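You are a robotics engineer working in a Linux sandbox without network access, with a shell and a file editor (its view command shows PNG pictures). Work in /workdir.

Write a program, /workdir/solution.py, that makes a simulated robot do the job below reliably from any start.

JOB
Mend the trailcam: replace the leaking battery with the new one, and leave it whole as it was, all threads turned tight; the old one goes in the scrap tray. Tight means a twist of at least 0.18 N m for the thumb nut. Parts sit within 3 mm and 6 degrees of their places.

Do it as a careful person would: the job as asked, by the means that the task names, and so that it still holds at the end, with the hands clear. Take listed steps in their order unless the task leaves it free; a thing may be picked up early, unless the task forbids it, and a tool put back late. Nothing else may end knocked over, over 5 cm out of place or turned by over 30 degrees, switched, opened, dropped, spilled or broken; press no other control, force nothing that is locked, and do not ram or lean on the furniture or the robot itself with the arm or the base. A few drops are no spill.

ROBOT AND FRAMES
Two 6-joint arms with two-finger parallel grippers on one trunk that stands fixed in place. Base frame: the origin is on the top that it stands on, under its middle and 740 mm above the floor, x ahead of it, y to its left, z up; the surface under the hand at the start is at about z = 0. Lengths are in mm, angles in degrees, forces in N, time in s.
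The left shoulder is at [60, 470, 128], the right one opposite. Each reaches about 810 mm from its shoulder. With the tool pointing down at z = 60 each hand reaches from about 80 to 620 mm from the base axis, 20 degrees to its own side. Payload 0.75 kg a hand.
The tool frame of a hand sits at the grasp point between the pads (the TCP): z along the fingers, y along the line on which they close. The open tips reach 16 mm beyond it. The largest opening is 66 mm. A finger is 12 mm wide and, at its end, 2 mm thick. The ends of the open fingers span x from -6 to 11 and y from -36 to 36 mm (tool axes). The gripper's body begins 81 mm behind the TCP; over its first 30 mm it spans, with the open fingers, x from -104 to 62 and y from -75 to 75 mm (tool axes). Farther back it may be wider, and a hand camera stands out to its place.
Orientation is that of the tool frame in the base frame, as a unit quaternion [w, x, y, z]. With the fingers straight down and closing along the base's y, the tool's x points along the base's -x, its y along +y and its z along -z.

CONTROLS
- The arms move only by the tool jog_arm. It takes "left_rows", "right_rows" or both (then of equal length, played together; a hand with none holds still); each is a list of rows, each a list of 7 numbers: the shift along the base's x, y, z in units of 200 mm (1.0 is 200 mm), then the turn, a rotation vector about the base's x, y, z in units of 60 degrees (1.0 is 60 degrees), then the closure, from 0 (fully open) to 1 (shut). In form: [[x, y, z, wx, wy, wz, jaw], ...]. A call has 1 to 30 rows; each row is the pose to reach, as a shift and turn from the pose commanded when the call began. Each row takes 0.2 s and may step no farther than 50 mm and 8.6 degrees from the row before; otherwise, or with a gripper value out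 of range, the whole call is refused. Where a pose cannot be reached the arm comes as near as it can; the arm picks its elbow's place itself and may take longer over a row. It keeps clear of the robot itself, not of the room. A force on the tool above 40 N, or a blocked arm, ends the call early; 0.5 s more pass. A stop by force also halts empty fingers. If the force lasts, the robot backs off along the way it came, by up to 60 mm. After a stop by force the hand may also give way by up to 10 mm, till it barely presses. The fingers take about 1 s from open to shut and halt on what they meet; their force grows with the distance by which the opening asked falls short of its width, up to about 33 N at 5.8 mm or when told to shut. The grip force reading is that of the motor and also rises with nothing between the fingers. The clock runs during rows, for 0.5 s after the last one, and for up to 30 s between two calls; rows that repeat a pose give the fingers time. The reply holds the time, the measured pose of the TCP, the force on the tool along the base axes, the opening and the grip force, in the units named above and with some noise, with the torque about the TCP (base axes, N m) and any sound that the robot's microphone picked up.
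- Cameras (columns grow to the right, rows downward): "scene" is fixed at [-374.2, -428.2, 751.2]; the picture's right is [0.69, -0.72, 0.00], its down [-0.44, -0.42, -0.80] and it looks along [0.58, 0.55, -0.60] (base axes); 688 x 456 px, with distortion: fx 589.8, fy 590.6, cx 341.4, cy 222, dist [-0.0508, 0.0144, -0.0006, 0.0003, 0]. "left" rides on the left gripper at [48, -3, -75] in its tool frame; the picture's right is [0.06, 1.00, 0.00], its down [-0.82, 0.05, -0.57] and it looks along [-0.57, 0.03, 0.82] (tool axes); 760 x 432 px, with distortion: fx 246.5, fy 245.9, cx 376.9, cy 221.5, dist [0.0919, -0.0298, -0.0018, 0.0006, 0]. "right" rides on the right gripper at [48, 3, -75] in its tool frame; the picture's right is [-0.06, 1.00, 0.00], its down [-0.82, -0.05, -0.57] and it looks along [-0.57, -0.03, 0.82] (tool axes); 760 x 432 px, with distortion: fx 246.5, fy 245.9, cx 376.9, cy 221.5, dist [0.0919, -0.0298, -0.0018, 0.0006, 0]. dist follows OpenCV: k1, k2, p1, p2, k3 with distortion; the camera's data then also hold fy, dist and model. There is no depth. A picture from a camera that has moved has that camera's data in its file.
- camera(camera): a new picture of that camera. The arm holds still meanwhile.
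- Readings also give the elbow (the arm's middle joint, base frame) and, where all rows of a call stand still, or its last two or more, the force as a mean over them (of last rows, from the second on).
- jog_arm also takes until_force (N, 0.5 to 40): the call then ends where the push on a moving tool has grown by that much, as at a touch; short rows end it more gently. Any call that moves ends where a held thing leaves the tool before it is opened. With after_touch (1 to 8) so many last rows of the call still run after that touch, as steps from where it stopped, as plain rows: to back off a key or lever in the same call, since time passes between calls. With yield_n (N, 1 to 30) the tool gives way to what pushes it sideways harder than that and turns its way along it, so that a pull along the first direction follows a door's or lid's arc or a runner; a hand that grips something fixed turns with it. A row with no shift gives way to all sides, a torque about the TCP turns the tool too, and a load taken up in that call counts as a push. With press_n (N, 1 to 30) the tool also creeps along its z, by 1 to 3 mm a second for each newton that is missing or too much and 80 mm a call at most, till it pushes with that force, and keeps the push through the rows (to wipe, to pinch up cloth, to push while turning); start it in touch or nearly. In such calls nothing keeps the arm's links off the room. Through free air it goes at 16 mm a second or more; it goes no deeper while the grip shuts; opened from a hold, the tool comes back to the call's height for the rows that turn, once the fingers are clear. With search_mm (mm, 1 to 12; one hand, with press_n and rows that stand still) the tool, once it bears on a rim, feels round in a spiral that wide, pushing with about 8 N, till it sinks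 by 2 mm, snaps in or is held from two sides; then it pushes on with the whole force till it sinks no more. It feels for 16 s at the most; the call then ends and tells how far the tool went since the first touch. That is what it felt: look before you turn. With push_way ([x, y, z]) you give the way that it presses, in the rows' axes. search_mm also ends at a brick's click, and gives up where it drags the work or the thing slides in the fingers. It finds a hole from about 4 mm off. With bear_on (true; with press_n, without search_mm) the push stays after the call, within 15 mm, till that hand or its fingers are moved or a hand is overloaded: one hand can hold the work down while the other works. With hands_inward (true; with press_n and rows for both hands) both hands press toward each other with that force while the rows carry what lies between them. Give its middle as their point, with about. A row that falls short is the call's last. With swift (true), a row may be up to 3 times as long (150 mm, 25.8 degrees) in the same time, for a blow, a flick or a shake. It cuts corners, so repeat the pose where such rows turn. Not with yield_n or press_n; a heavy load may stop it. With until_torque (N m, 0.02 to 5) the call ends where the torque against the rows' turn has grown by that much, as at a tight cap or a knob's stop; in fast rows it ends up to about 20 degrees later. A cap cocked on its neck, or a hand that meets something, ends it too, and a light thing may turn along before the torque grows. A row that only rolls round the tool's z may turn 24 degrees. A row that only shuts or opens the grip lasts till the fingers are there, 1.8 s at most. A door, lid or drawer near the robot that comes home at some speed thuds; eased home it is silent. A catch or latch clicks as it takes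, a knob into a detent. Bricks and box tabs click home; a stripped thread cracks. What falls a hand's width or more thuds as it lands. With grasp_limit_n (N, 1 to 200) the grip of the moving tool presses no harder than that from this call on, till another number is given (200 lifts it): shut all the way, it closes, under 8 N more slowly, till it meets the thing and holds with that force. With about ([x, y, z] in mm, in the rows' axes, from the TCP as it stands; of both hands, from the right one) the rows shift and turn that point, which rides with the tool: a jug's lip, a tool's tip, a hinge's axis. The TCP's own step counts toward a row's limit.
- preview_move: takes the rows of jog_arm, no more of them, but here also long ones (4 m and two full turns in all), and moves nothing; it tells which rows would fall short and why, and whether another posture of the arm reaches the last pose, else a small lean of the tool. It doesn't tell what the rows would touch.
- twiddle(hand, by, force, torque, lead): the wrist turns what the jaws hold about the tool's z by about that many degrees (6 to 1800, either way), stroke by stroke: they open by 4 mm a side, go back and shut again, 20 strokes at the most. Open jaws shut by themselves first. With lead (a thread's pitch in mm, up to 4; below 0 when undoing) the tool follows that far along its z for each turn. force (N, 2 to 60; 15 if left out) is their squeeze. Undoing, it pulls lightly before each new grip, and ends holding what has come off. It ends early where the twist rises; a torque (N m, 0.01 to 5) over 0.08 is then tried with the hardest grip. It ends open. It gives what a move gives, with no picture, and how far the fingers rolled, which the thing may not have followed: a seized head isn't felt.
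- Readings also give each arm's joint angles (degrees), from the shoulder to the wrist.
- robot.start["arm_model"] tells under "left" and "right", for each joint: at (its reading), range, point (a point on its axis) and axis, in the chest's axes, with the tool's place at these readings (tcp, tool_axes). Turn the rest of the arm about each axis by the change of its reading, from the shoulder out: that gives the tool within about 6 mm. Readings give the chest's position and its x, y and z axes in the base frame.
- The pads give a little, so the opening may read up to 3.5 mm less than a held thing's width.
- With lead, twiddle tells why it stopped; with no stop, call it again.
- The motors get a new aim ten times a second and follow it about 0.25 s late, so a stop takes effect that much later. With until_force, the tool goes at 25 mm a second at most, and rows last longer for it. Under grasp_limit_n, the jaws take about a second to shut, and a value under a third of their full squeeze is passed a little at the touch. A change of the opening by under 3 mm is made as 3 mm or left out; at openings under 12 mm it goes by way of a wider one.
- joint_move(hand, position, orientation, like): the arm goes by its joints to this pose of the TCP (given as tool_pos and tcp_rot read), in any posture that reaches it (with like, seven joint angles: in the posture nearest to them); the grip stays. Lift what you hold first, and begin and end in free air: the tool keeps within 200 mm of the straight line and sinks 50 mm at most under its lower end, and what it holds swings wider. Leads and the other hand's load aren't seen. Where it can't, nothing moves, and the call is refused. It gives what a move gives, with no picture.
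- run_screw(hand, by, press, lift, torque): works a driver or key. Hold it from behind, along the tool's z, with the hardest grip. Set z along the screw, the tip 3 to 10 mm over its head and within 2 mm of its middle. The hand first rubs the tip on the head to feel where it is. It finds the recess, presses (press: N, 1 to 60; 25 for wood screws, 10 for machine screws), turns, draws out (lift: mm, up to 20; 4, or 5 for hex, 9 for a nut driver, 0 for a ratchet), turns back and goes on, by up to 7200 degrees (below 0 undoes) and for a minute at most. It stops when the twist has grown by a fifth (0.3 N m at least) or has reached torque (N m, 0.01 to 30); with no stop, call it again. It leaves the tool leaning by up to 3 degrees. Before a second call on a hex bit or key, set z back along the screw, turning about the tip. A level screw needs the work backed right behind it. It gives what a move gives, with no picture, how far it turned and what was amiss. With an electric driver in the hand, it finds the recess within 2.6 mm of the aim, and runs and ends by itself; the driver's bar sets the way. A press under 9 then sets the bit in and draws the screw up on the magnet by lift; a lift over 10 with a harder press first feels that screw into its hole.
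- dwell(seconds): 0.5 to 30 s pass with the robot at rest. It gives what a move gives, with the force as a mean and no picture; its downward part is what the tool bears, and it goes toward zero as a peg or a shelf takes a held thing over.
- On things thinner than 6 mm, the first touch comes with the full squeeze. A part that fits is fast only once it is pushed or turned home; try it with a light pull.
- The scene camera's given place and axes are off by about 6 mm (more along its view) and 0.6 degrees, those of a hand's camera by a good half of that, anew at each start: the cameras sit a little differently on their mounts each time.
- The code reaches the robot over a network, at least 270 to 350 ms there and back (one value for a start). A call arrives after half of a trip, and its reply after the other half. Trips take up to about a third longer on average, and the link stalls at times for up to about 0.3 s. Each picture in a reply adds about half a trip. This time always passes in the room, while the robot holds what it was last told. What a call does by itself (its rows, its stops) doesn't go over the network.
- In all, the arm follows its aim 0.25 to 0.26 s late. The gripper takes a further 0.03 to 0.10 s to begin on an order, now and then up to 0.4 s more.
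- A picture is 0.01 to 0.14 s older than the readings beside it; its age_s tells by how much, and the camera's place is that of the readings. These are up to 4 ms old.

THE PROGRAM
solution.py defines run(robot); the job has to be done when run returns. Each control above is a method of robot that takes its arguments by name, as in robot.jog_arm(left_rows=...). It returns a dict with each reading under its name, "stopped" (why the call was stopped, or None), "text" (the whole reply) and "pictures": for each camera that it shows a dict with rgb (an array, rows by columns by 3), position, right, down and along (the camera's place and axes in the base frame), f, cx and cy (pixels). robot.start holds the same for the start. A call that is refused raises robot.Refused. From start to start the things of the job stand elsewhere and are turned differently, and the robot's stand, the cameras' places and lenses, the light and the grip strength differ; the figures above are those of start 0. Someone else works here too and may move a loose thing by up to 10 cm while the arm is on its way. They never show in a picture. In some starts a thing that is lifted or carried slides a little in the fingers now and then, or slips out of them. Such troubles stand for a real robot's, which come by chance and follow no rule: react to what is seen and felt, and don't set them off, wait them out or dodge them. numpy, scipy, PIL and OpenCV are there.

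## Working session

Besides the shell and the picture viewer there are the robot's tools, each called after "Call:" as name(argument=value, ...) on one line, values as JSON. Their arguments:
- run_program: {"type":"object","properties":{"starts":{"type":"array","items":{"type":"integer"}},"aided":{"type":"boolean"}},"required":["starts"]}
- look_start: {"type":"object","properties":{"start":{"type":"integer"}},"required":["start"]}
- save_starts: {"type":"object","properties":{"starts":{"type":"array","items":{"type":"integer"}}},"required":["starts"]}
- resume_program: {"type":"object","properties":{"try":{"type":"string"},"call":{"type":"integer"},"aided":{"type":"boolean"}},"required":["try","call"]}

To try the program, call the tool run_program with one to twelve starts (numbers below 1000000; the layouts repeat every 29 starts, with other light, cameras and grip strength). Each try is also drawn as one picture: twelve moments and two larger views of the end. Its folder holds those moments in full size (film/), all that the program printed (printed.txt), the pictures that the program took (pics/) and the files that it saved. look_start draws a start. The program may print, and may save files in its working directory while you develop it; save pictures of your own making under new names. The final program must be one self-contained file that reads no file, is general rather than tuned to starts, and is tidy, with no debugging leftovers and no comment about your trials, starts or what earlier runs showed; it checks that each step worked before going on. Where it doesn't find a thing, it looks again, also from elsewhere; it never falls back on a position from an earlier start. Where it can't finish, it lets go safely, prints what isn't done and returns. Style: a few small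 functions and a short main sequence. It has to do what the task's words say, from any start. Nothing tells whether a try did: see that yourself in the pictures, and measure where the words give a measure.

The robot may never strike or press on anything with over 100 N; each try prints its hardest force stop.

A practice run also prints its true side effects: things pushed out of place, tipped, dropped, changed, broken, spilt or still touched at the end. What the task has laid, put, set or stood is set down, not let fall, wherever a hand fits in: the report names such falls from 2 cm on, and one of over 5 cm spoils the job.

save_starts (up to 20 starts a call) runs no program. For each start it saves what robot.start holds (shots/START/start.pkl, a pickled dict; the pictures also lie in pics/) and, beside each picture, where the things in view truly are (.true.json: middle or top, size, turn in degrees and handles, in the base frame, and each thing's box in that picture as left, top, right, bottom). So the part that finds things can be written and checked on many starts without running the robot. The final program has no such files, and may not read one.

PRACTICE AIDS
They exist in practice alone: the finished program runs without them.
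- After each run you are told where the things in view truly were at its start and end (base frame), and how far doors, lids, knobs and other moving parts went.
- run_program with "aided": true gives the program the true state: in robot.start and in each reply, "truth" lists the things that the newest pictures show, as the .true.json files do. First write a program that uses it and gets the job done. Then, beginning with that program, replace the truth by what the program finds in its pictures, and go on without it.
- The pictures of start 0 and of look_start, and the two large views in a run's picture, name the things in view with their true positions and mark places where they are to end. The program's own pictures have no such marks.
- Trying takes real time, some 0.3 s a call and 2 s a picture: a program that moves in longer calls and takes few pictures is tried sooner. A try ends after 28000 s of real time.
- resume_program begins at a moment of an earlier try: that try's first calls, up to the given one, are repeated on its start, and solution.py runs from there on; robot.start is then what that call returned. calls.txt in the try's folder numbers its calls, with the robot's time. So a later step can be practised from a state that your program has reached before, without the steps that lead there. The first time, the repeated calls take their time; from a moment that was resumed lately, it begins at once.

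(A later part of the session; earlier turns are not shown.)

```bash
cd /workdir/dev; cat build.sh; wc -l src/*.py wrap.py; cat src/a_geom.py src/b_vision.py
```

```text
#!/bin/sh
# build.sh [final]
cd /workdir/dev
if [ "$1" = final ]; then cat src/*.py > ../solution.py; else cat src/*.py $1 wrap.py > ../solution.py; fi
cd .. && python3 -c "import solution" && wc -l solution.py
   61 src/a_geom.py
  190 src/b_vision.py
   81 src/c_things.py
  248 src/d_arm.py
  231 src/e_bench.py
  336 src/f_job.py
   80 wrap.py
 1227 total
from operator import itemgetter

import cv2
import numpy as np
from scipy.spatial import ConvexHull
from scipy.spatial.transform import Rotation

X, Y, Z = np.eye(3)
DOWN = np.diag([1.0, -1, -1, 1])  # turns an upright frame into that of a hand with its fingers down


class Failed(Exception):
    """A step that cannot be finished."""


class Mishap(Failed):
    """A step that went wrong and can be tried again."""


# ---------------------------------------------------------------- frames

def frame(at=(0, 0, 0), turn=(0, 0, 0)):
    """4x4 pose from a place and a rotation vector in degrees."""
    pose = np.eye(4)
    pose[:3, :3] = cv2.Rodrigues(np.radians(np.array(turn, float)))[0]
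    pose[:3, 3] = at
    return pose


def upright(x, y, z=0.0, yaw=0.0):
    return frame((x, y, z), Z * yaw)


def raised(pose, by):
    return frame(Z * by) @ pose


def inv(pose):
    return np.linalg.inv(pose)


def apply(pose, points):
    return np.asarray(points, float) @ pose[:3, :3].T + pose[:3, 3]


def turn_between(a, b):
    """Rotation vector (base axes, degrees) that takes pose a's axes to pose b's."""
    return Rotation.from_matrix(b[:3, :3] @ a[:3, :3].T).as_rotvec(degrees=True)


def heading(vector):
    return np.degrees(np.arctan2(vector[1], vector[0]))


def wrap(angle):
    return (angle + 180) % 360 - 180


def norm(vectors):
    return np.linalg.norm(vectors, axis=-1)

# ---------------------------------------------------------------- outlines in pictures

class Solid:
    """A convex piece of a thing, with sample points along its edges."""

    def __init__(self, corners):
        self.corners = np.array(corners, float)
        hull = ConvexHull(self.corners)
        self.planes = np.unique(hull.equations.round(6), axis=0)
        samples = []
        for i, others in enumerate(hull.neighbors):
            for j in others[others > i]:
                one, two = hull.equations[[i, j], :3]
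                if one @ two < 0.9999:
                    a, b = self.corners[np.intersect1d(hull.simplices[i], hull.simplices[j])]
                    count = int(np.ceil(norm(b - a) / 1.5))
                    samples += [(a + (b - a) * (k + 0.5) / count, (b - a) / norm(b - a), one, two)
                                for k in range(count)]
        self.samples = np.array(samples)

    def rim(self, eye):
        """Point, tangent and outward direction of the edges that bound the solid as seen from eye."""
        facing = np.einsum('nij,nj->ni', self.samples[:, 2:], eye - self.samples[:, 0]) > 0
        point, tangent, one, two = self.samples[facing[:, 0] != facing[:, 1]].transpose(1, 0, 2)
        outward = np.cross(tangent, eye - point)
        outward *= (np.sign((outward * (one + two)).sum(1)) / (norm(outward) + 1e-9))[:, None]
        return np.stack([point, tangent, outward], 1)

    def meets(self, points, eye):
        """Whether the line of sight through each point meets the solid."""
        height = self.planes[:, :3] @ eye + self.planes[:, 3]
        slope = (points - eye) @ self.planes[:, :3].T + 1e-9
        cross = -height / slope
        return np.where(slope < 0, cross, 0).max(1) < np.where(slope > 0, cross, np.inf).min(1)


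def block(length, width, low, high):
    return Solid([(x * length / 2, y * width / 2, z) for x in (-1, 1) for y in (-1, 1) for z in (low, high)])


def drum(radius, low, high, centres=((0, 0),)):
    """An upright cylinder, or with several centres a block with rounded corners."""
    return Solid([(x + radius * np.cos(a), y + radius * np.sin(a), z)
                  for x, y in centres for a in np.radians(range(0, 360, 10)) for z in (low, high)])


def sample(image, pixels):
    """Image values at pixels (any leading shape); zero outside."""
    flat = np.asarray(pixels, np.float32).reshape(-1, 2)
    padded = np.resize(flat, (len(flat) // 1000 + 1, 1000, 2))
    values = cv2.remap(image, padded, None, cv2.INTER_LINEAR).reshape(-1, *image.shape[2:])
    return values[:len(flat)].reshape(pixels.shape[:-1] + image.shape[2:])


def closed(mask, size):
    """The mask with its gaps of up to this size filled."""
    return cv2.morphologyEx(np.uint8(mask), cv2.MORPH_CLOSE, np.ones((size, size)))


def colour_masks(rgb):
    """Masks of the colours that matter, judged against the yellow table in the same picture."""
    logs = np.log(cv2.GaussianBlur(rgb, (0, 0), 0.8) + 6)
    warm, yellow, light = logs[..., 0] - logs[..., 1], logs[..., 1] - logs[..., 2], logs.mean(2)
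    table = (yellow > min(0.3, yellow.max() - 0.1)) & (abs(warm - 0.2) < 0.25) & (light > np.median(light))
    warm, yellow, light = (tone - np.median(tone[table]) for tone in (warm, yellow, light))
    masks = {'table': (abs(warm - 0.02) < 0.13) & (abs(yellow - 0.02) < 0.22) & (light > -1.0),
             'green': (warm < -0.09) & (yellow > -0.38) & (light < -0.25),
             'red': warm > 0.33,
             'grey': (yellow < -0.22) & (warm < 0.1)}
    masks = {name: closed(mask, 3) for name, mask in masks.items()}
    masks['green'] = closed(cv2.morphologyEx(masks['green'], cv2.MORPH_OPEN, np.ones((3, 3))), 15)  # camouflage
    return masks


class View:
    """A picture with its lens. pose is the camera's place; clear masks out the fingers."""

    CHANNELS = np.array([[0.4, 1.0, 0.0], [0.45, -1.0, 1.0], [0.15, 0.0, -1.0]], np.float32)  # light, red, yellow

    def __init__(self, picture):
        self.rgb = cv2.GaussianBlur(np.asarray(picture['rgb'], np.float32), (0, 0), 0.7)
        self.focal = np.array([picture['f'], picture.get('fy', picture['f'])])
        self.centre = np.array([picture['cx'], picture['cy']])
        self.dist = np.array(picture.get('dist', np.zeros(5)), float)
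        self.pose = frame(picture['position'])
        self.pose[:3, :3] = Rotation.from_matrix([picture[key] for key in ('right', 'down', 'along')]).as_matrix().T
        self.clear = np.zeros(self.rgb.shape[:2], np.uint8)
        self.clear[3:-3, 3:-3] = 1
        self.colours = colour_masks(self.rgb)

    def pixels(self, points):
        """Pixels of points given in the camera's frame."""
        k1, k2, p1, p2, k3 = self.dist
        x, y = points[:, :2].T / np.maximum(points[:, 2], 1.0)
        r2 = np.minimum(x * x + y * y, 3.2)
        gain = 1 + r2 * (k1 + r2 * (k2 + r2 * k3))
        bent = np.c_[x * gain + 2 * p1 * x * y + p2 * (r2 + 2 * x * x),
                     y * gain + 2 * p2 * x * y + p1 * (r2 + 2 * y * y)]
        return np.clip(bent * self.focal + self.centre, -2e4, 2e4)

    def point(self, pixel, height):
        """The point at this height that a pixel shows; far off where it shows none."""
        plain = cv2.undistortPoints(((pixel - self.centre) / self.focal)[None, None], np.eye(3), self.dist)
        ray = self.pose[:3, :3] @ np.append(plain, 1)
        return self.pose[:3, 3] + ray * (height - self.pose[2, 3]) / min(ray[2], -0.01)

    def shows(self, colour, points):
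        """Which of these points are in sight and have the colour."""
        return sample(self.colours[colour] & self.clear, self.pixels(apply(inv(self.pose), points))) > 0

    def outline(self, solids, to_camera):
        """Samples of a thing's silhouette, where this picture should show it."""
        eye = inv(to_camera)[:3, 3]
        edges = np.concatenate([solid.rim(eye) for solid in solids])
        edges = edges[sample(self.clear, self.pixels(apply(to_camera, edges[:, 0]))) > 0]
        for solid in solids:
            edges = edges[~solid.meets(edges[:, 0] + 0.5 * edges[:, 2], eye)]
        return edges

    def trace(self, edges, to_camera):
        """Edge samples in the picture: pixel, unit tangent, outward unit normal, and pixels per mm of edge."""
        at = self.pixels(apply(to_camera, edges[:, 0]))
        along, outward = (self.pixels(apply(to_camera, edges[:, 0] + edges[:, k])) - at for k in (1, 2))
        size = norm(along) + 1e-9
        along /= size[:, None]
        across = along[:, ::-1] * (1, -1)
        return at, along, across * np.sign((across * outward).sum(1, keepdims=True)), size

    def match(self, edges, to_camera, span):
        """For each edge sample: the best edge pixel within span across it, its normal, strength and size."""
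        at, along, across, size = self.trace(edges, to_camera)
        steps = np.arange(-span - 1.5, span + 1.6, 0.5)
        line = at[:, None] + steps[:, None] * across[:, None]
        tone = sum(sample(self.rgb, line + k * along[:, None]) for k in (-1.5, 0, 1.5)) @ self.CHANNELS / 3
        change = tone[:, 4:] - tone[:, :-4]
        slope, free = norm(change), sample(self.clear, line) > 0
        before, here, after = slope[:, :-2], slope[:, 1:-1], slope[:, 2:]
        peak = (here >= before) & (here > after) & free[:, :-6] & free[:, 6:]
        onto_table = np.where(change[:, 1:-1, 2] > 0, 1, 0.25)
        contrast = peak * here * onto_table / (tone[..., 0].mean(1, keepdims=True) + 20)
        best = np.arange(len(at)), (contrast * np.exp(-(steps[3:-3] / span) ** 2)).argmax(1)
        refine = (after - before)[best] / np.maximum(2 * here - before - after, 1e-3)[best] / 4
        offset = steps[3:-3][best[1]] + np.clip(refine, -0.25, 0.25)
        strength = np.clip((contrast[best] - 0.04) / 0.12, 0, 1)
        return at + offset[:, None] * across, across, strength, np.minimum(size, 1.5)

    def fit(self, outline, to_camera, mean, doubt, start=None, spans=(10, 7, 5, 3, 2, 2)):
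        """Finds the parameters x, of this prior mean and covariance, that lay an outline on the picture's edges.

        to_camera(x) is the thing's pose in the camera and outline(pose) its edge samples.
        Returns the share of the outline that lies on an edge, x, and the covariance of x.
        """
        x, prior = mean if start is None else start, np.linalg.inv(doubt)
        for span in spans:
            edges = outline(to_camera(x))
            if len(edges) < 15:
                return 0.0, mean, doubt
            found, across, strength, size = self.match(edges, to_camera(x), span)
            miss, *nudged = [((self.pixels(apply(to_camera(x + nudge), edges[:, 0])) - found) * across).sum(1)
                             for nudge in np.vstack([0 * x, np.eye(len(x)) * 0.01])]
            slopes, step = (np.transpose(nudged) - miss[:, None]) / 0.01, 0 * x
            for cut in np.linspace(1.5, 0.6, 6) * span:
                weight = 0.3 * strength * size * np.clip(1 - ((miss + slopes @ step) / cut) ** 2, 0, 1) ** 2
                known = slopes.T * weight @ slopes + prior
                step = -np.linalg.solve(known, slopes.T @ (weight * miss) + prior @ (x - mean))
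            x = x + step
        share = np.average((abs(miss + slopes @ step) < 1.0) & (strength > 0.2), weights=size)
        return share, x, np.linalg.inv(known)

    def likeness(self, thing, pose):
        """How well the thing's colour fills its silhouette at this pose and stays out of a ring round it."""
        to_camera = inv(self.pose) @ pose
        shapes = [self.pixels(apply(to_camera, solid.corners)) for solid in thing.patch]
        ring = int(np.clip(7 * self.focal[0] / norm(to_camera[:3, 3]), 3, 15))
        low = np.clip(np.vstack(shapes).min(0) - ring - 1, 0, None).astype(int)
        high = np.clip(np.vstack(shapes).max(0) + ring + 2, 0, None).astype(int)
        window = np.s_[low[1]:high[1], low[0]:high[0]]
        clear, colour = self.clear[window], self.colours[thing.colour][window]
        if not clear.any():
            return 0.0
        inside = np.zeros_like(clear)
        hulls = [cv2.convexHull(np.int32((shape - low) * 8)) for shape in shapes]
        for hull in hulls:
            cv2.fillConvexPoly(inside, hull, 1, shift=3)
        around = (cv2.dilate(inside, np.ones((2 * ring + 1,) * 2)) - inside) & clear
        area = max(inside.sum(), max(map(cv2.contourArea, hulls)) / 64)
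        inside &= clear
        return (inside & colour).sum() / max(inside.sum(), 0.75 * area) - (around & colour).sum() / (around.sum() + 1)
```

```bash
cd /workdir/dev; cat src/c_things.py src/d_arm.py
```

```text
# ---------------------------------------------------------------- the things

STUD_TOP, TRAY_FLOOR = 177, 4
BODY = [block(150, 90, 0, 3), block(133, 51.3, 3, 94), block(136, 52, 94, 125)]
NUT = [drum(13.15, 6, 16.7), drum(8, 0, 6)]
COVER = [block(136, 52, 0, 40)]
BAR = [block(60, 14, 4.5, 12.5), block(126, 18, 0, 4.5)]
CELL = [drum(13, 0, 48), drum(4, 48, 50)]
TRAY = [drum(8, 0, 25, [(x, y) for x in (-47, 47) for y in (-34.5, 34.5)])]


class Thing:
    """Its frame is at the middle of its foot, x along its length. pose: where it stands on the table, if known."""

    def __init__(self, name, solids, colour):
        self.name, self.solids, self.colour, self.pose = name, solids, colour, None
        self.length, self.width, self.height = np.ptp(np.vstack([solid.corners for solid in solids]), axis=0)
        self.round = self.length < 1.1 * self.width
        top = solids[0].corners[:, 2].max()
        self.patch = [drum(self.width / 2, top - 2, top)] if self.round else solids  # what shows its colour


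class Part(Thing):
    """A thing that belongs at place (x, z) on the trailcam. It is held across its first solid, at grip_height.

    Heights over its place: from entry on it is clear of the trailcam; under home it is past all that could hold
    it up; rise is where it now sits, None while it is off.
    """

    def __init__(self, name, solids, colour, place, grip_height, entry, home, rise=0):
        super().__init__(name, solids, colour)
        self.place, self.entry, self.home, self.rise = upright(place[0], 0, place[1]), entry, home, rise
        self.grip_height, self.grip_width = grip_height, np.ptp(solids[0].corners[:, 1])
        self.grip = frame(Z * grip_height) @ DOWN


def thumb_nut(x):
    return Part('thumb nut', NUT, 'grey', (x, 165), grip_height=20, entry=12, home=8.7)


def battery(name, x, rise=0):
    return Part(name, CELL, 'grey', (x, 97), grip_height=53.5, entry=50, home=10, rise=rise)


def climb(view, thing, pose):
    """Moves a guess of a thing's pose uphill in likeness."""
    best = view.likeness(thing, pose)
    ways = np.array([(1, 0, 0, 0), (0, 1, 0, 0)] + [(0, 0, 0, 1)] * (not thing.round))
    for stride in (16, 8, 8, 4, 2, 12, 6, 3, 1.5, 1):
        for way in np.vstack([ways, -ways]):
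            score = view.likeness(thing, pose @ upright(*stride * way))
            if score > best:
                best, pose = score, pose @ upright(*stride * way)
    return best, pose


def sightings(view, thing):
    """Poses at which the picture seems to show the thing standing on the table, with their likeness, the best first."""
    patches = cv2.morphologyEx(view.colours[thing.colour] & view.clear, cv2.MORPH_OPEN, np.ones((3, 3)))
    _, _, stats, middles = cv2.connectedComponentsWithStats(patches)
    found = []
    for area, middle in zip(stats[1:, 4], middles[1:]):
        x, y, _ = at = view.point(middle, thing.patch[0].corners[:, 2].mean())
        size = area * (norm(at - view.pose[:3, 3]) / view.focal[0]) ** 2 / (thing.length * thing.width)
        if -100 < x < 650 and abs(y) < 700 and size > 0.2:
            guesses = [upright(x, y, 0, yaw) for yaw in range(0, 1 if thing.round else 180, 15)]
            guesses.sort(key=lambda pose: -view.likeness(thing, pose))
            found.append(max((climb(view, thing, pose) for pose in guesses[:3]), key=itemgetter(0)))
    return sorted(found, key=itemgetter(0), reverse=True)


def measure(view, thing, pose, spread, drops=(0,)):
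    """The thing's pose by its outline, sought near this pose and so far below; unchanged if no outline fits."""
    def posed(x):
        return pose @ frame(x[:3] + Z * (thing.height - 6), x[3:]) @ frame(-Z * (thing.height - 6))
    fits = [view.fit(lambda to_camera: view.outline(thing.solids, to_camera), lambda x: inv(view.pose) @ posed(x),
                     np.zeros(6), np.diag(np.square(spread)), np.array([0, 0, -drop, 0, 0, 0.0])) for drop in drops]
    share, x, _ = max(fits, key=lambda fit: fit[0] - 0.01 * norm(fit[1]))
    return posed(x) if share > 0.65 else pose


# ---------------------------------------------------------------- an arm

UPPER_ARM, ELBOW_BEND, FOREARM, HAND, TIP, FULL_GAP = 305.85, 11.227, 300.0, 199.7, 16.5, 66.0
MOUNTS = {'left': frame((47.9, -2.9, -73.6), (-28.07, -26.43, 83.65)),
          'right': frame((48.1, 2.9, -74.8), (-26.86, -28.54, 90.21))}
FINGER_EDGE = np.array([(17.7, 19.7, -28.1), (9.0, -0.3, 16.5), (-1.3, -0.35, 16.5), (-16.7, 3.4, -32.5)])
FINGER_ROOT = np.array([(31, 70, -50), (-25, 5.4, -59), (-25, 70, -59)])
JOINT_SLACK = np.array([0.2, 0.65, 0.45, 0.1, 0.3, 0.25])


def forward(joints):
    """The tool's pose, seen from the shoulder."""
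    swing, lift, elbow, twist, wrist, roll = joints
    return (frame(turn=Z * swing) @ frame(turn=Y * (lift + ELBOW_BEND)) @ frame(Z * UPPER_ARM, Y * (elbow - ELBOW_BEND))
            @ frame(Z * FOREARM, Z * twist) @ frame(turn=Y * wrist) @ frame(Z * HAND, Z * roll))


def backward(pose):
    """The joints, elbow up, for a pose seen from the shoulder."""
    wrist = apply(pose, -Z * HAND)
    span, swing = norm(wrist), heading(wrist)
    lean = heading((wrist[2], norm(wrist[:2])))
    upper, fore = (np.degrees(np.arccos(min(1, (a * a + span * span - b * b) / (2 * a * span))))
                   for a, b in ((UPPER_ARM, FOREARM), (FOREARM, UPPER_ARM)))
    rest = inv(frame(turn=Z * swing) @ frame(turn=Y * (lean + fore))) @ pose
    return np.array([swing, lean - upper - ELBOW_BEND, upper + fore + ELBOW_BEND, heading(rest[:2, 2]),
                     np.degrees(np.arccos(rest[2, 2])), heading((-rest[2, 0], rest[2, 1]))])


def yielding(joints, press):
    """How far the soft joints give under the arm's weight while the hand presses down with this force."""
    upper, fore = np.sin(np.radians(joints[1] + np.array([ELBOW_BEND, joints[2]])))
    return np.array([0, 1.05 * upper + 0.53 * fore - 0.05 * press * (upper + fore), (0.4 - 0.05 * press) * fore, 0, 0, 0])


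def finger_outline():
    edges = []
    for side in (-1, 1):
        corners = (FINGER_EDGE + Y * FULL_GAP / 2) * (1, side, 1)
        edges += [(a + (b - a) * part, (b - a) / norm(b - a), -side * Y)
                  for a, b in zip(corners, corners[1:]) for part in np.linspace(0.1, 0.9, 24)]
    return np.array(edges)


class Arm:
    """One arm with its camera. Poses are true ones: the readings are corrected by what the pictures have shown.

    errors holds the shift and turn of the arm's stand, the offsets of its joints, the shift and turn of its
    camera, and the shift and turn by which the reading of one picture is off.
    """

    SPREAD = np.array([30, 30, 6, 0.7, 0.7, 3] + [1, 1, 1, 3, 2.5, 2] + [0.5, 0.5, 0.7, 0.25, 0.25, 0.25]
                      + [0.2, 0.2, 0.2, 0.05, 0.05, 0.05])

    def __init__(self, robot, side):
        self.robot, self.side, self.reply = robot, side, robot.start
        self.outward = 1 if side == 'left' else -1
        self.shoulder = frame((60, 470 * self.outward, 128))
        self.forget_errors()
        self.mount = MOUNTS[side]
        self.bias, self.slack = np.zeros(6), JOINT_SLACK.copy()
        self.aim, self.jaw = None, 0.0
        self.calibrated = False
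        self.load, self.hold = None, None

    def forget_errors(self):
        self.errors, self.doubt = np.zeros(24), np.diag(self.SPREAD ** 2)

    def read(self, name):
        return self.reply[f'{self.side}_{name}']

    @property
    def joints(self):
        pose = frame(self.read('tool_pos'), Rotation.from_quat(np.roll(self.read('tcp_rot'), -1)).as_rotvec(True))
        return backward(inv(self.shoulder) @ pose)

    @property
    def pose(self):
        return self.stand(self.errors) @ forward(self.joints + self.errors[6:12])

    @property
    def holding(self):
        return self.load is not None and self.read('finger_gap') > self.load.grip_width - 5

    def stand(self, errors):
        return self.shoulder @ frame(errors[:3], errors[3:6])

    def solve(self, pose):
        return backward(inv(self.stand(self.errors)) @ pose) - self.errors[6:12]

    def reaches(self, pose):
        _, _, elbow, _, wrist, roll = self.solve(pose)
        return 28 < elbow < 160 and wrist < 122 and abs(roll) < 165

    def facing(self, point, roll):
        """The pose at this point with the fingers down and the wrist at this roll."""
        return upright(*point, heading(point - self.shoulder[:3, 3]) + 180 - roll) @ DOWN

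    def drawn_in(self, pose):
        """The pose, shifted toward the shoulder as far as the reach demands."""
        inward = (self.shoulder - pose)[:3, 3] * (1, 1, 0)
        shifted = (frame(inward * part) @ pose for part in np.arange(0, 0.6, 0.005))
        return next((pose for pose in shifted if self.solve(pose)[2] > 32), pose)

    def camera(self, errors, joints):
        return (self.stand(errors) @ forward(joints + errors[6:12])
                @ frame(errors[12:15] + errors[18:21], errors[15:18] + errors[21:]) @ self.mount)

    def look(self):
        view = View(self.robot.camera(camera=self.side)['pictures'][self.side])
        view.joints = backward(inv(self.shoulder) @ view.pose @ inv(MOUNTS[self.side]))
        view.pose = self.camera(self.errors, view.joints)
        for side in (-1, 1):
            corners = (np.vstack([FINGER_EDGE, FINGER_ROOT]) + Y * self.read('finger_gap') / 2) * (1, side, 1)
            hull = cv2.convexHull(np.int32(view.pixels(apply(inv(self.mount), corners))))
            cv2.fillConvexPoly(view.clear, hull, 0)
            cv2.polylines(view.clear, [hull], True, 0, 7)
        return view

    def find_mount(self):
        """Finds where the camera sits on the hand, by the open fingers in its picture."""
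        view, edges = View(self.robot.camera(camera=self.side)['pictures'][self.side]), finger_outline()
        fits = [view.fit(lambda pose: edges, lambda x: inv(frame(x[:3], x[3:]) @ MOUNTS[self.side]), np.zeros(6),
                         np.diag([8, 4, 11, 0.06, 0.06, 0.06]), np.array([a, b, 0.0, 0, 0, 0]))
                for a in (-6, -2, 2, 6) for b in (-3, 0, 3)]
        share, x, _ = max(fits, key=itemgetter(0))
        if share > 0.6:
            self.mount = frame(x[:3], x[3:]) @ MOUNTS[self.side]
        return share > 0.6

    def register(self, view, solids, place):
        """Corrects the arm's errors, and the view's pose, by a thing of known place in the picture."""
        def fit(start):
            return view.fit(lambda pose: view.outline(solids, pose), lambda x: inv(self.camera(x, view.joints)) @ place,
                            self.errors, self.doubt, start, (14, 10, 7, 5, 3, 2, 2))
        share, errors, doubt = fit(self.errors)
        if share < 0.9:
            share, errors, doubt = fit(errors)
        if share < 0.78:
            return False
        view.pose = self.camera(errors, view.joints)
        self.errors[:18], self.doubt[:18, :18] = errors[:18], doubt[:18, :18]
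        self.doubt[:3, :3] += 0.01 * np.eye(3)
        return True

    def anchor(self):
        """Shifts and turns the frame of all poses so that the arm stands where it should. Returns that change."""
        stand = frame(self.errors[:3], self.errors[3:6])
        level = upright(*self.errors[:2], 0, self.errors[5])
        self.errors[:6] = 0, 0, self.errors[2], *turn_between(np.eye(4), inv(level) @ stand)
        return self.shoulder @ inv(level) @ inv(self.shoulder)

    def send(self, rows, **limits):
        """Plays rows of shift and turn. Returns whether they ended at the torque asked."""
        rows = [[*map(float, shift / 200), *map(float, turn / 60), self.jaw] for shift, turn in rows]
        self.reply = self.robot.jog_arm(**{f'{self.side}_rows': rows}, **limits)
        stopped = self.reply['stopped']
        if stopped:
            self.aim = self.joints
            if 'torque' not in stopped:
                raise Mishap(stopped)
        return bool(stopped)

    def reset_aim(self):
        """In free air: commands the pose that holds the arm where it is, so that the command is known."""
        joints = self.joints
        self.aim = joints - yielding(joints, 0)
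        pose = self.shoulder @ forward(self.aim)
        self.reply = self.robot.joint_move(hand=self.side, position=pose[:3, 3].tolist(),
                                           orientation=np.roll(Rotation.from_matrix(pose[:3, :3]).as_quat(), 1).tolist())

    def move(self, goal, pace=30.0, press=None):
        """Goes straight to a pose, leading each joint by its sag and friction. press: the force that it is to bear."""
        start, end = self.joints, self.solve(goal)
        here, there = forward(start)[:3, 3], forward(end)[:3, 3]
        turn = abs(end - start)[[0, 3, 5]].sum() + abs((end - start)[[1, 2, 4]].sum())
        count = int(max(norm(there - here) / pace, turn / 7)) + 1
        aims, way, last = [], np.zeros(6), start
        for part in np.r_[np.linspace(0, 1, count + 1)[1:], 1, 1]:
            pose = forward(start + (end - start) * part)
            pose[:3, 3] = here + (there - here) * part
            joints = backward(pose)
            way, last = np.clip(way + (joints - last) / 0.1, -1, 1), joints
            aims.append(joints - yielding(joints, press or 0) + self.bias + way * self.slack)
        aims.append(aims[-1] - way * self.slack)
        for part in np.array_split(aims, len(aims) // 24 + 1):
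            origin, self.aim = forward(self.aim), part[-1]
            self.send([((pose - origin)[:3, 3], turn_between(origin, pose)) for pose in map(forward, part)])
        if press is None:
            short = np.clip(end - self.joints, -0.6, 0.6) * (abs(way) > 0.9)
            self.bias += 0.3 * short
            self.slack = np.clip(self.slack + 0.2 * short * way, 0.4 * JOINT_SLACK, 1.8 * JOINT_SLACK)

    def travel(self, goal):
        """Goes to a pose; unless it is close by, high enough for the fingers and their load to clear the trailcam."""
        height = STUD_TOP + 18 + (self.load.grip_height if self.load else TIP)

        def way_up(pose):
            rise = height - pose[2, 3]
            straight = max([0] + [by for by in np.linspace(0, rise, 30) if self.reaches(raised(pose, by))])
            return [raised(pose, straight)] * bool(straight > 3) + [self.drawn_in(raised(pose, rise))] * bool(rise > straight + 3)
        close = norm((goal - self.pose)[:2, 3]) < 38 and norm(turn_between(self.pose, goal)) < 12
        for pose in [goal] if close else way_up(self.pose) + way_up(goal)[::-1] + [goal]:
            self.move(pose, 22 if self.load else 32)

    def settle(self, goal, tip=10.0, within=0.5):
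        """Brings the point that lies tip beyond the TCP onto the goal's axis. The last bit is left to the wrist,
        which is finer than the arm. Returns the goal with the slight lean that this takes."""
        point, leaned = apply(goal, Z * tip), goal
        for _ in range(8):
            self.move(leaned, 15)
            wrist = apply(self.pose, -Z * HAND)
            leaned = goal.copy()
            if norm((wrist - apply(goal, -Z * HAND)) * (1, 1, 1.8)) < 2.3:
                axis = (point - wrist) / norm(point - wrist)
                leaned = frame(turn=np.degrees(np.cross(goal[:3, 2], axis))) @ goal
                leaned[:3, 3] = wrist + axis * HAND
                if norm((apply(self.pose, Z * tip) - point)[:2]) < within:
                    break
        return raised(leaned, goal[2, 3] - leaned[2, 3])

    def lower(self, goal, force):
        """Feels its way down toward and past the goal till it bears with this force. Returns the height left."""
        press = 0.0
        start = left = self.pose[2, 3] - goal[2, 3]
        while press < force - 3 and left > -8:
            step = 6 if press == 0 and 9 < left < start - 9 else 3
            self.move(raised(goal, left - step), step / 2, press)
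            gained, left = left - self.pose[2, 3] + goal[2, 3], self.pose[2, 3] - goal[2, 3]
            press = max(0.0, press + 1.5 * (step - gained) - 1)
        return left

    def roll(self, by, rest=0, **limits):
        """Rolls the wrist alone, clockwise from above, and rests. Returns whether it ended at the torque asked."""
        axis, angles = forward(self.aim)[:3, 2], np.linspace(0, by, int(abs(by) / 21) + 2)[1:]
        self.aim[5] += by
        return self.send([(0 * Z, axis * angle) for angle in [*angles, *[by] * rest]], **limits)

    def open(self, gap=FULL_GAP):
        self.jaw = float(max(0.0, 1 - gap / FULL_GAP))
        self.send([(0 * Z, 0 * Z)])

    def shut(self, force=200):
        self.jaw = 1.0
        self.send([(0 * Z, 0 * Z)], grasp_limit_n=force)
        return self.read('finger_gap')
```

```bash
cd /workdir/dev; cat src/e_bench.py
```

```text
# ---------------------------------------------------------------- the bench: what stands where

TRUNK_RADIUS = 30
LOOKOUTS, LOOKOUT_HEIGHT = ((200, 110), (300, 200), (130, 260)), 325


def beyond(x, y, half_length, half_width):
    """Distance from a rectangle about the origin; below 0 inside it."""
    dx, dy = abs(x) - half_length, abs(y) - half_width
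    return np.hypot(np.maximum(dx, 0), np.maximum(dy, 0)) + np.minimum(np.maximum(dx, dy), 0)


def distance(thing, pose, points):
    """Level distance of points from the thing's footprint."""
    x, y, _ = apply(inv(pose), points).T
    return np.hypot(x, y) - thing.width / 2 if thing.round else beyond(x, y, thing.length / 2, thing.width / 2)


def hand_room(grip, gap, tops):
    """Level distance from the hand at this pose to the nearest of the tops that are high enough to touch it."""
    x, y, z = apply(inv(grip), tops).T
    body = beyond(x + 21, y, 83, 75)[z < -55]
    fingers = beyond(x, y, 20, np.minimum(gap / 2 + 12 - 0.45 * z, 75))[z < 19]
    return np.r_[body, fingers, 100].min()


def turned_for(arm, part, pose, tops):
    """The part's pose, turned to give the arm its handiest grip, and the room round the hand; None if out of reach."""
    poses = [pose @ upright(0, 0, 0, yaw) for yaw in range(0, 360, 10 if part.round else 180)]
    options = [(pose, hand_room(pose @ part.grip, part.grip_width + 20, tops))
               for pose in poses if arm.reaches(raised(pose @ part.grip, 65))]
    return max(options, default=(None, -np.inf),
               key=lambda option: min(option[1], 20) - 0.02 * part.round * abs(arm.solve(option[0] @ part.grip)[5]))


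class Bench:
    """The two arms, the nearer one first, and what is known of the things."""

    GRID = np.stack(np.meshgrid(np.arange(-100, 700, 6.0), np.arange(-700, 700, 6.0), 0), -1)
    SQUARES = GRID.reshape(-1, 3)

    def __init__(self, robot):
        self.robot, self.arms = robot, [Arm(robot, 'left'), Arm(robot, 'right')]
        self.trailcam = Thing('trailcam', [block(136, 52, 0, 165)], 'green')
        self.tray = Thing('scrap tray', TRAY, 'red')
        self.nuts = [thumb_nut(56), thumb_nut(-56)]
        self.cover = Part('cover', COVER, 'green', (0, 125), grip_height=35, entry=52, home=2.2)
        self.bar = Part('contact bar', BAR, 'red', (0, 147), grip_height=22.7, entry=30, home=8)
        self.cells = [battery('battery', -30), battery('leaking battery', 0), battery('battery', 30)]
        self.new_cell = battery('new battery', 0, rise=None)
        self.parts = [*self.nuts, self.cover, self.bar, *self.cells, self.new_cell]
        self.bare = np.zeros(len(self.SQUARES), bool)

    def seat(self, part):
        return self.trailcam.pose @ part.place

    def assembly(self):
        """The solids of the trailcam as it now is."""
        return BODY + [Solid(apply(raised(part.place, part.rise), solid.corners))
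                       for part in self.parts if part.rise is not None for solid in part.solids]

    def standing(self, but):
        return [thing for thing in (self.trailcam, self.tray, *self.parts) if thing.pose is not None and thing is not but]

    def note_place(self, thing, pose):
        """Records where a thing stands; the table close round it hides nothing else."""
        thing.pose = pose
        self.bare |= distance(thing, pose, self.SQUARES) < 12 + thing.height / 5

    def tops(self, but):
        """Points on top of all that stands on the table, but for one thing. What was never seen bare counts as tall."""
        bare = closed(self.bare.reshape(self.GRID.shape[:2]), 5).ravel() & (norm(self.SQUARES) > TRUNK_RADIUS)
        return np.vstack([self.SQUARES[bare == 0] + Z * 270]
                         + [self.SQUARES[distance(thing, thing.pose, self.SQUARES) < 3] + Z * thing.height
                            for thing in self.standing(but)])

    def free_spot(self, part, arms):
        """A pose on the bare table, near the trailcam, where each of these arms has room to get at the part."""
        tops, spots = self.tops(part), []
        for at in self.GRID[::4, ::4].reshape(-1, 3):
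            reach = [norm((at - arm.shoulder[:3, 3])[:2]) for arm in arms]
            if at[0] > 40 and 230 < min(reach) and max(reach) < 545:
                near = tops[norm((tops - at)[:, :2]) < 200]
                for yaw in range(0, 1 if part.round else 360, 30):
                    pose = upright(*at, yaw)
                    gaps = np.r_[distance(part, pose, near), 100]
                    if gaps.min() > 25 and all(part.round or abs(arm.solve(pose @ part.grip)[5]) < 110 for arm in arms):
                        cost = (0.5 * norm(at - self.trailcam.pose[:3, 3]) + 2 * max(max(reach) - 440, 0)
                                - 4 * min(gaps.min(), 60) - 2 * np.r_[gaps[:-1][near[:, 2] > 100], 130].min())
                        spots.append((cost, pose, near))
        for room in (25, 8):
            for _, pose, near in sorted(spots, key=itemgetter(0))[:400]:
                if all(turned_for(arm, part, pose, near)[1] > room for arm in arms):
                    return pose
        raise Failed(f'there is no free place for the {part.name}')

    def use(self, arm):
        """Makes this arm the one at work, with the other out of its way."""
        if arm is not self.arm:
            withdraw(self.arm)
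        self.arm = arm
        if not arm.calibrated:
            survey(self, arm)
        return arm


def withdraw(arm):
    arm.travel(arm.drawn_in(raised(arm.pose, LOOKOUT_HEIGHT - arm.pose[2, 3])))
    arm.move(arm.facing((270, 420 * arm.outward, LOOKOUT_HEIGHT), 0))


# ---------------------------------------------------------------- finding things

def look_round(arm, x, y):
    """Pictures to all sides from above this place."""
    views = []
    for roll in (-144, -72, 0, 72, 144):
        arm.travel(arm.drawn_in(arm.facing((x, y, LOOKOUT_HEIGHT), roll)))
        views.append(arm.look())
    return views


def lock_on(bench, arm, views, solids):
    """Gives the arm its first fix on the trailcam, by the best sighting that its outline bears out."""
    shape = Thing('trailcam', [block(136, 52, 0, 125 if bench.cover.rise is None else 165)], 'green')
    seen = [(*sighting, view) for view in views for sighting in sightings(view, shape)[:2]]
    for _, pose, view in sorted(seen, key=itemgetter(0), reverse=True)[:5]:
        known = pose if bench.trailcam.pose is None else bench.trailcam.pose
        arm.errors[:3] = (known - pose)[:3, 3]
        if norm(arm.errors[:3]) < 90 and arm.register(view, solids, known):
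            return known
    arm.errors[:3] = 0
    return None


def survey(bench, arm):
    """Finds the trailcam, learns the arm's errors from it, and notes the bare table, the tray and the new battery."""
    solids = bench.assembly()
    arm.forget_errors()
    arm.open()
    mounted = arm.find_mount()
    for x, y in LOOKOUTS:
        views = look_round(arm, x, y * arm.outward)
        mounted = arm.find_mount() or mounted
        pose = lock_on(bench, arm, views, solids) if mounted else None
        if pose is not None:
            break
    else:
        raise Failed('the trailcam was not found')
    fixes = sum(arm.register(view, solids, pose) for view in views)
    for roll in (140, 80, 25, -25, -80, -140):
        arm.travel(arm.drawn_in(arm.facing(apply(pose, Z * 220), roll) @ frame(X * 60, Y * 4 * np.sign(roll))))
        views.append(arm.look())
        fixes += arm.register(views[-1], solids, pose)
    if fixes < 6:
        raise Mishap('the pictures of the trailcam disagree')
    arm.calibrated = True
    if bench.trailcam.pose is None:
        bench.note_place(bench.trailcam, arm.anchor() @ pose)
    for view in views:
        view.pose = arm.camera(arm.errors, view.joints)
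        bench.bare |= view.shows('table', bench.SQUARES)
    for thing in (bench.tray, bench.new_cell):
        if thing.pose is None and bench.cover.rise == 0 and bench.new_cell.rise is None:
            spot(bench, thing, views)


def spot(bench, thing, views):
    """Notes where these pictures show the thing standing. Returns whether they do."""
    found = []
    for view in views:
        for _, pose in sightings(view, thing):
            eye, top = view.pose[:3, 3], apply(pose, Z * thing.height)
            behind = [(other, eye + (top - eye) * (eye[2] - other.height) / (eye[2] - top[2]))
                      for other in bench.standing(thing) if other.colour == thing.colour]
            if all(distance(other, other.pose, at) > 5 for other, at in behind + [(o, top) for o in bench.standing(thing)]):
                score = np.mean(sorted(other.likeness(thing, pose) for other in views)[-2:])
                last = view.pose if thing.pose is None else thing.pose
                found += [(score - norm((pose - last)[:2, 3]) / 1000, pose)] * bool(score > 0.5)
    if found:
        pose = max(found, key=itemgetter(0))[1]
        reversed_ = thing.pose is not None and pose[:3, 0] @ thing.pose[:3, 0] < 0
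        bench.note_place(thing, pose @ upright(0, 0, 0, 180 * reversed_))
    return bool(found)


def search(bench, thing):
    """Looks for a thing from above where it was, then from elsewhere."""
    arms = [bench.arm] if bench.arm.load else bench.arms
    places = [] if thing.pose is None else [(bench.arm, max(thing.pose[0, 3], 130), thing.pose[1, 3])]
    for arm, x, y in places + [(arm, x, y * arm.outward) for arm in arms for x, y in LOOKOUTS]:
        if spot(bench, thing, look_round(bench.use(arm), x, y)):
            return
    raise Failed(f'the {thing.name} was not found')


def hover(bench, arm, thing):
    """Brings the hand over a thing on the table, following it if it has been moved.

    Returns the pose at which to take it, or to set the hand's load on it; None if this arm can't get there.
    """
    part = arm.load or thing
    for _ in range(5):
        pose, room = turned_for(bench.use(arm), part, thing.pose, bench.tops(thing))
        if room < 2:
            return None
        arm.travel(arm.drawn_in(raised(pose @ part.grip, 100) @ frame(X * 20)))
        view = arm.look()
        if not spot(bench, thing, [view]):
            search(bench, thing)
        elif norm((thing.pose - pose)[:2, 3]) < 15 and (part.round or norm(turn_between(thing.pose, pose)) < 10):
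            exact = measure(view, thing, thing.pose, [4, 4, 1, 0.3, 0.3, 0.01] if thing.round else [6, 4, 2, 0.3, 0.3, 4])
            return upright(*exact[:3, 3], heading((pose if part.round else exact)[:, 0]))
    raise Failed(f'the {thing.name} was not found')


def check_leak(bench):
    """Makes sure that the crusted, greenish battery is the middle one, which stands plus end up like the new one."""
    arm = bench.use(bench.arms[0])
    for yaw in (90, 0, -90):
        arm.travel(arm.drawn_in(bench.trailcam.pose @ upright(0, 0, 215, yaw) @ DOWN))
        view = arm.look()
        tops = [sample(view.rgb, view.pixels(apply(inv(view.pose) @ bench.seat(cell), drum(8, 47, 48).corners)))
                for cell in bench.cells]
        one, middle, other = np.log(np.median(tops, axis=1) + 6) @ (-0.5, 1, -0.5)
        if middle > max(one, other) + 0.025:
            return
    raise Failed('the middle battery does not seem to be the leaking one')
```

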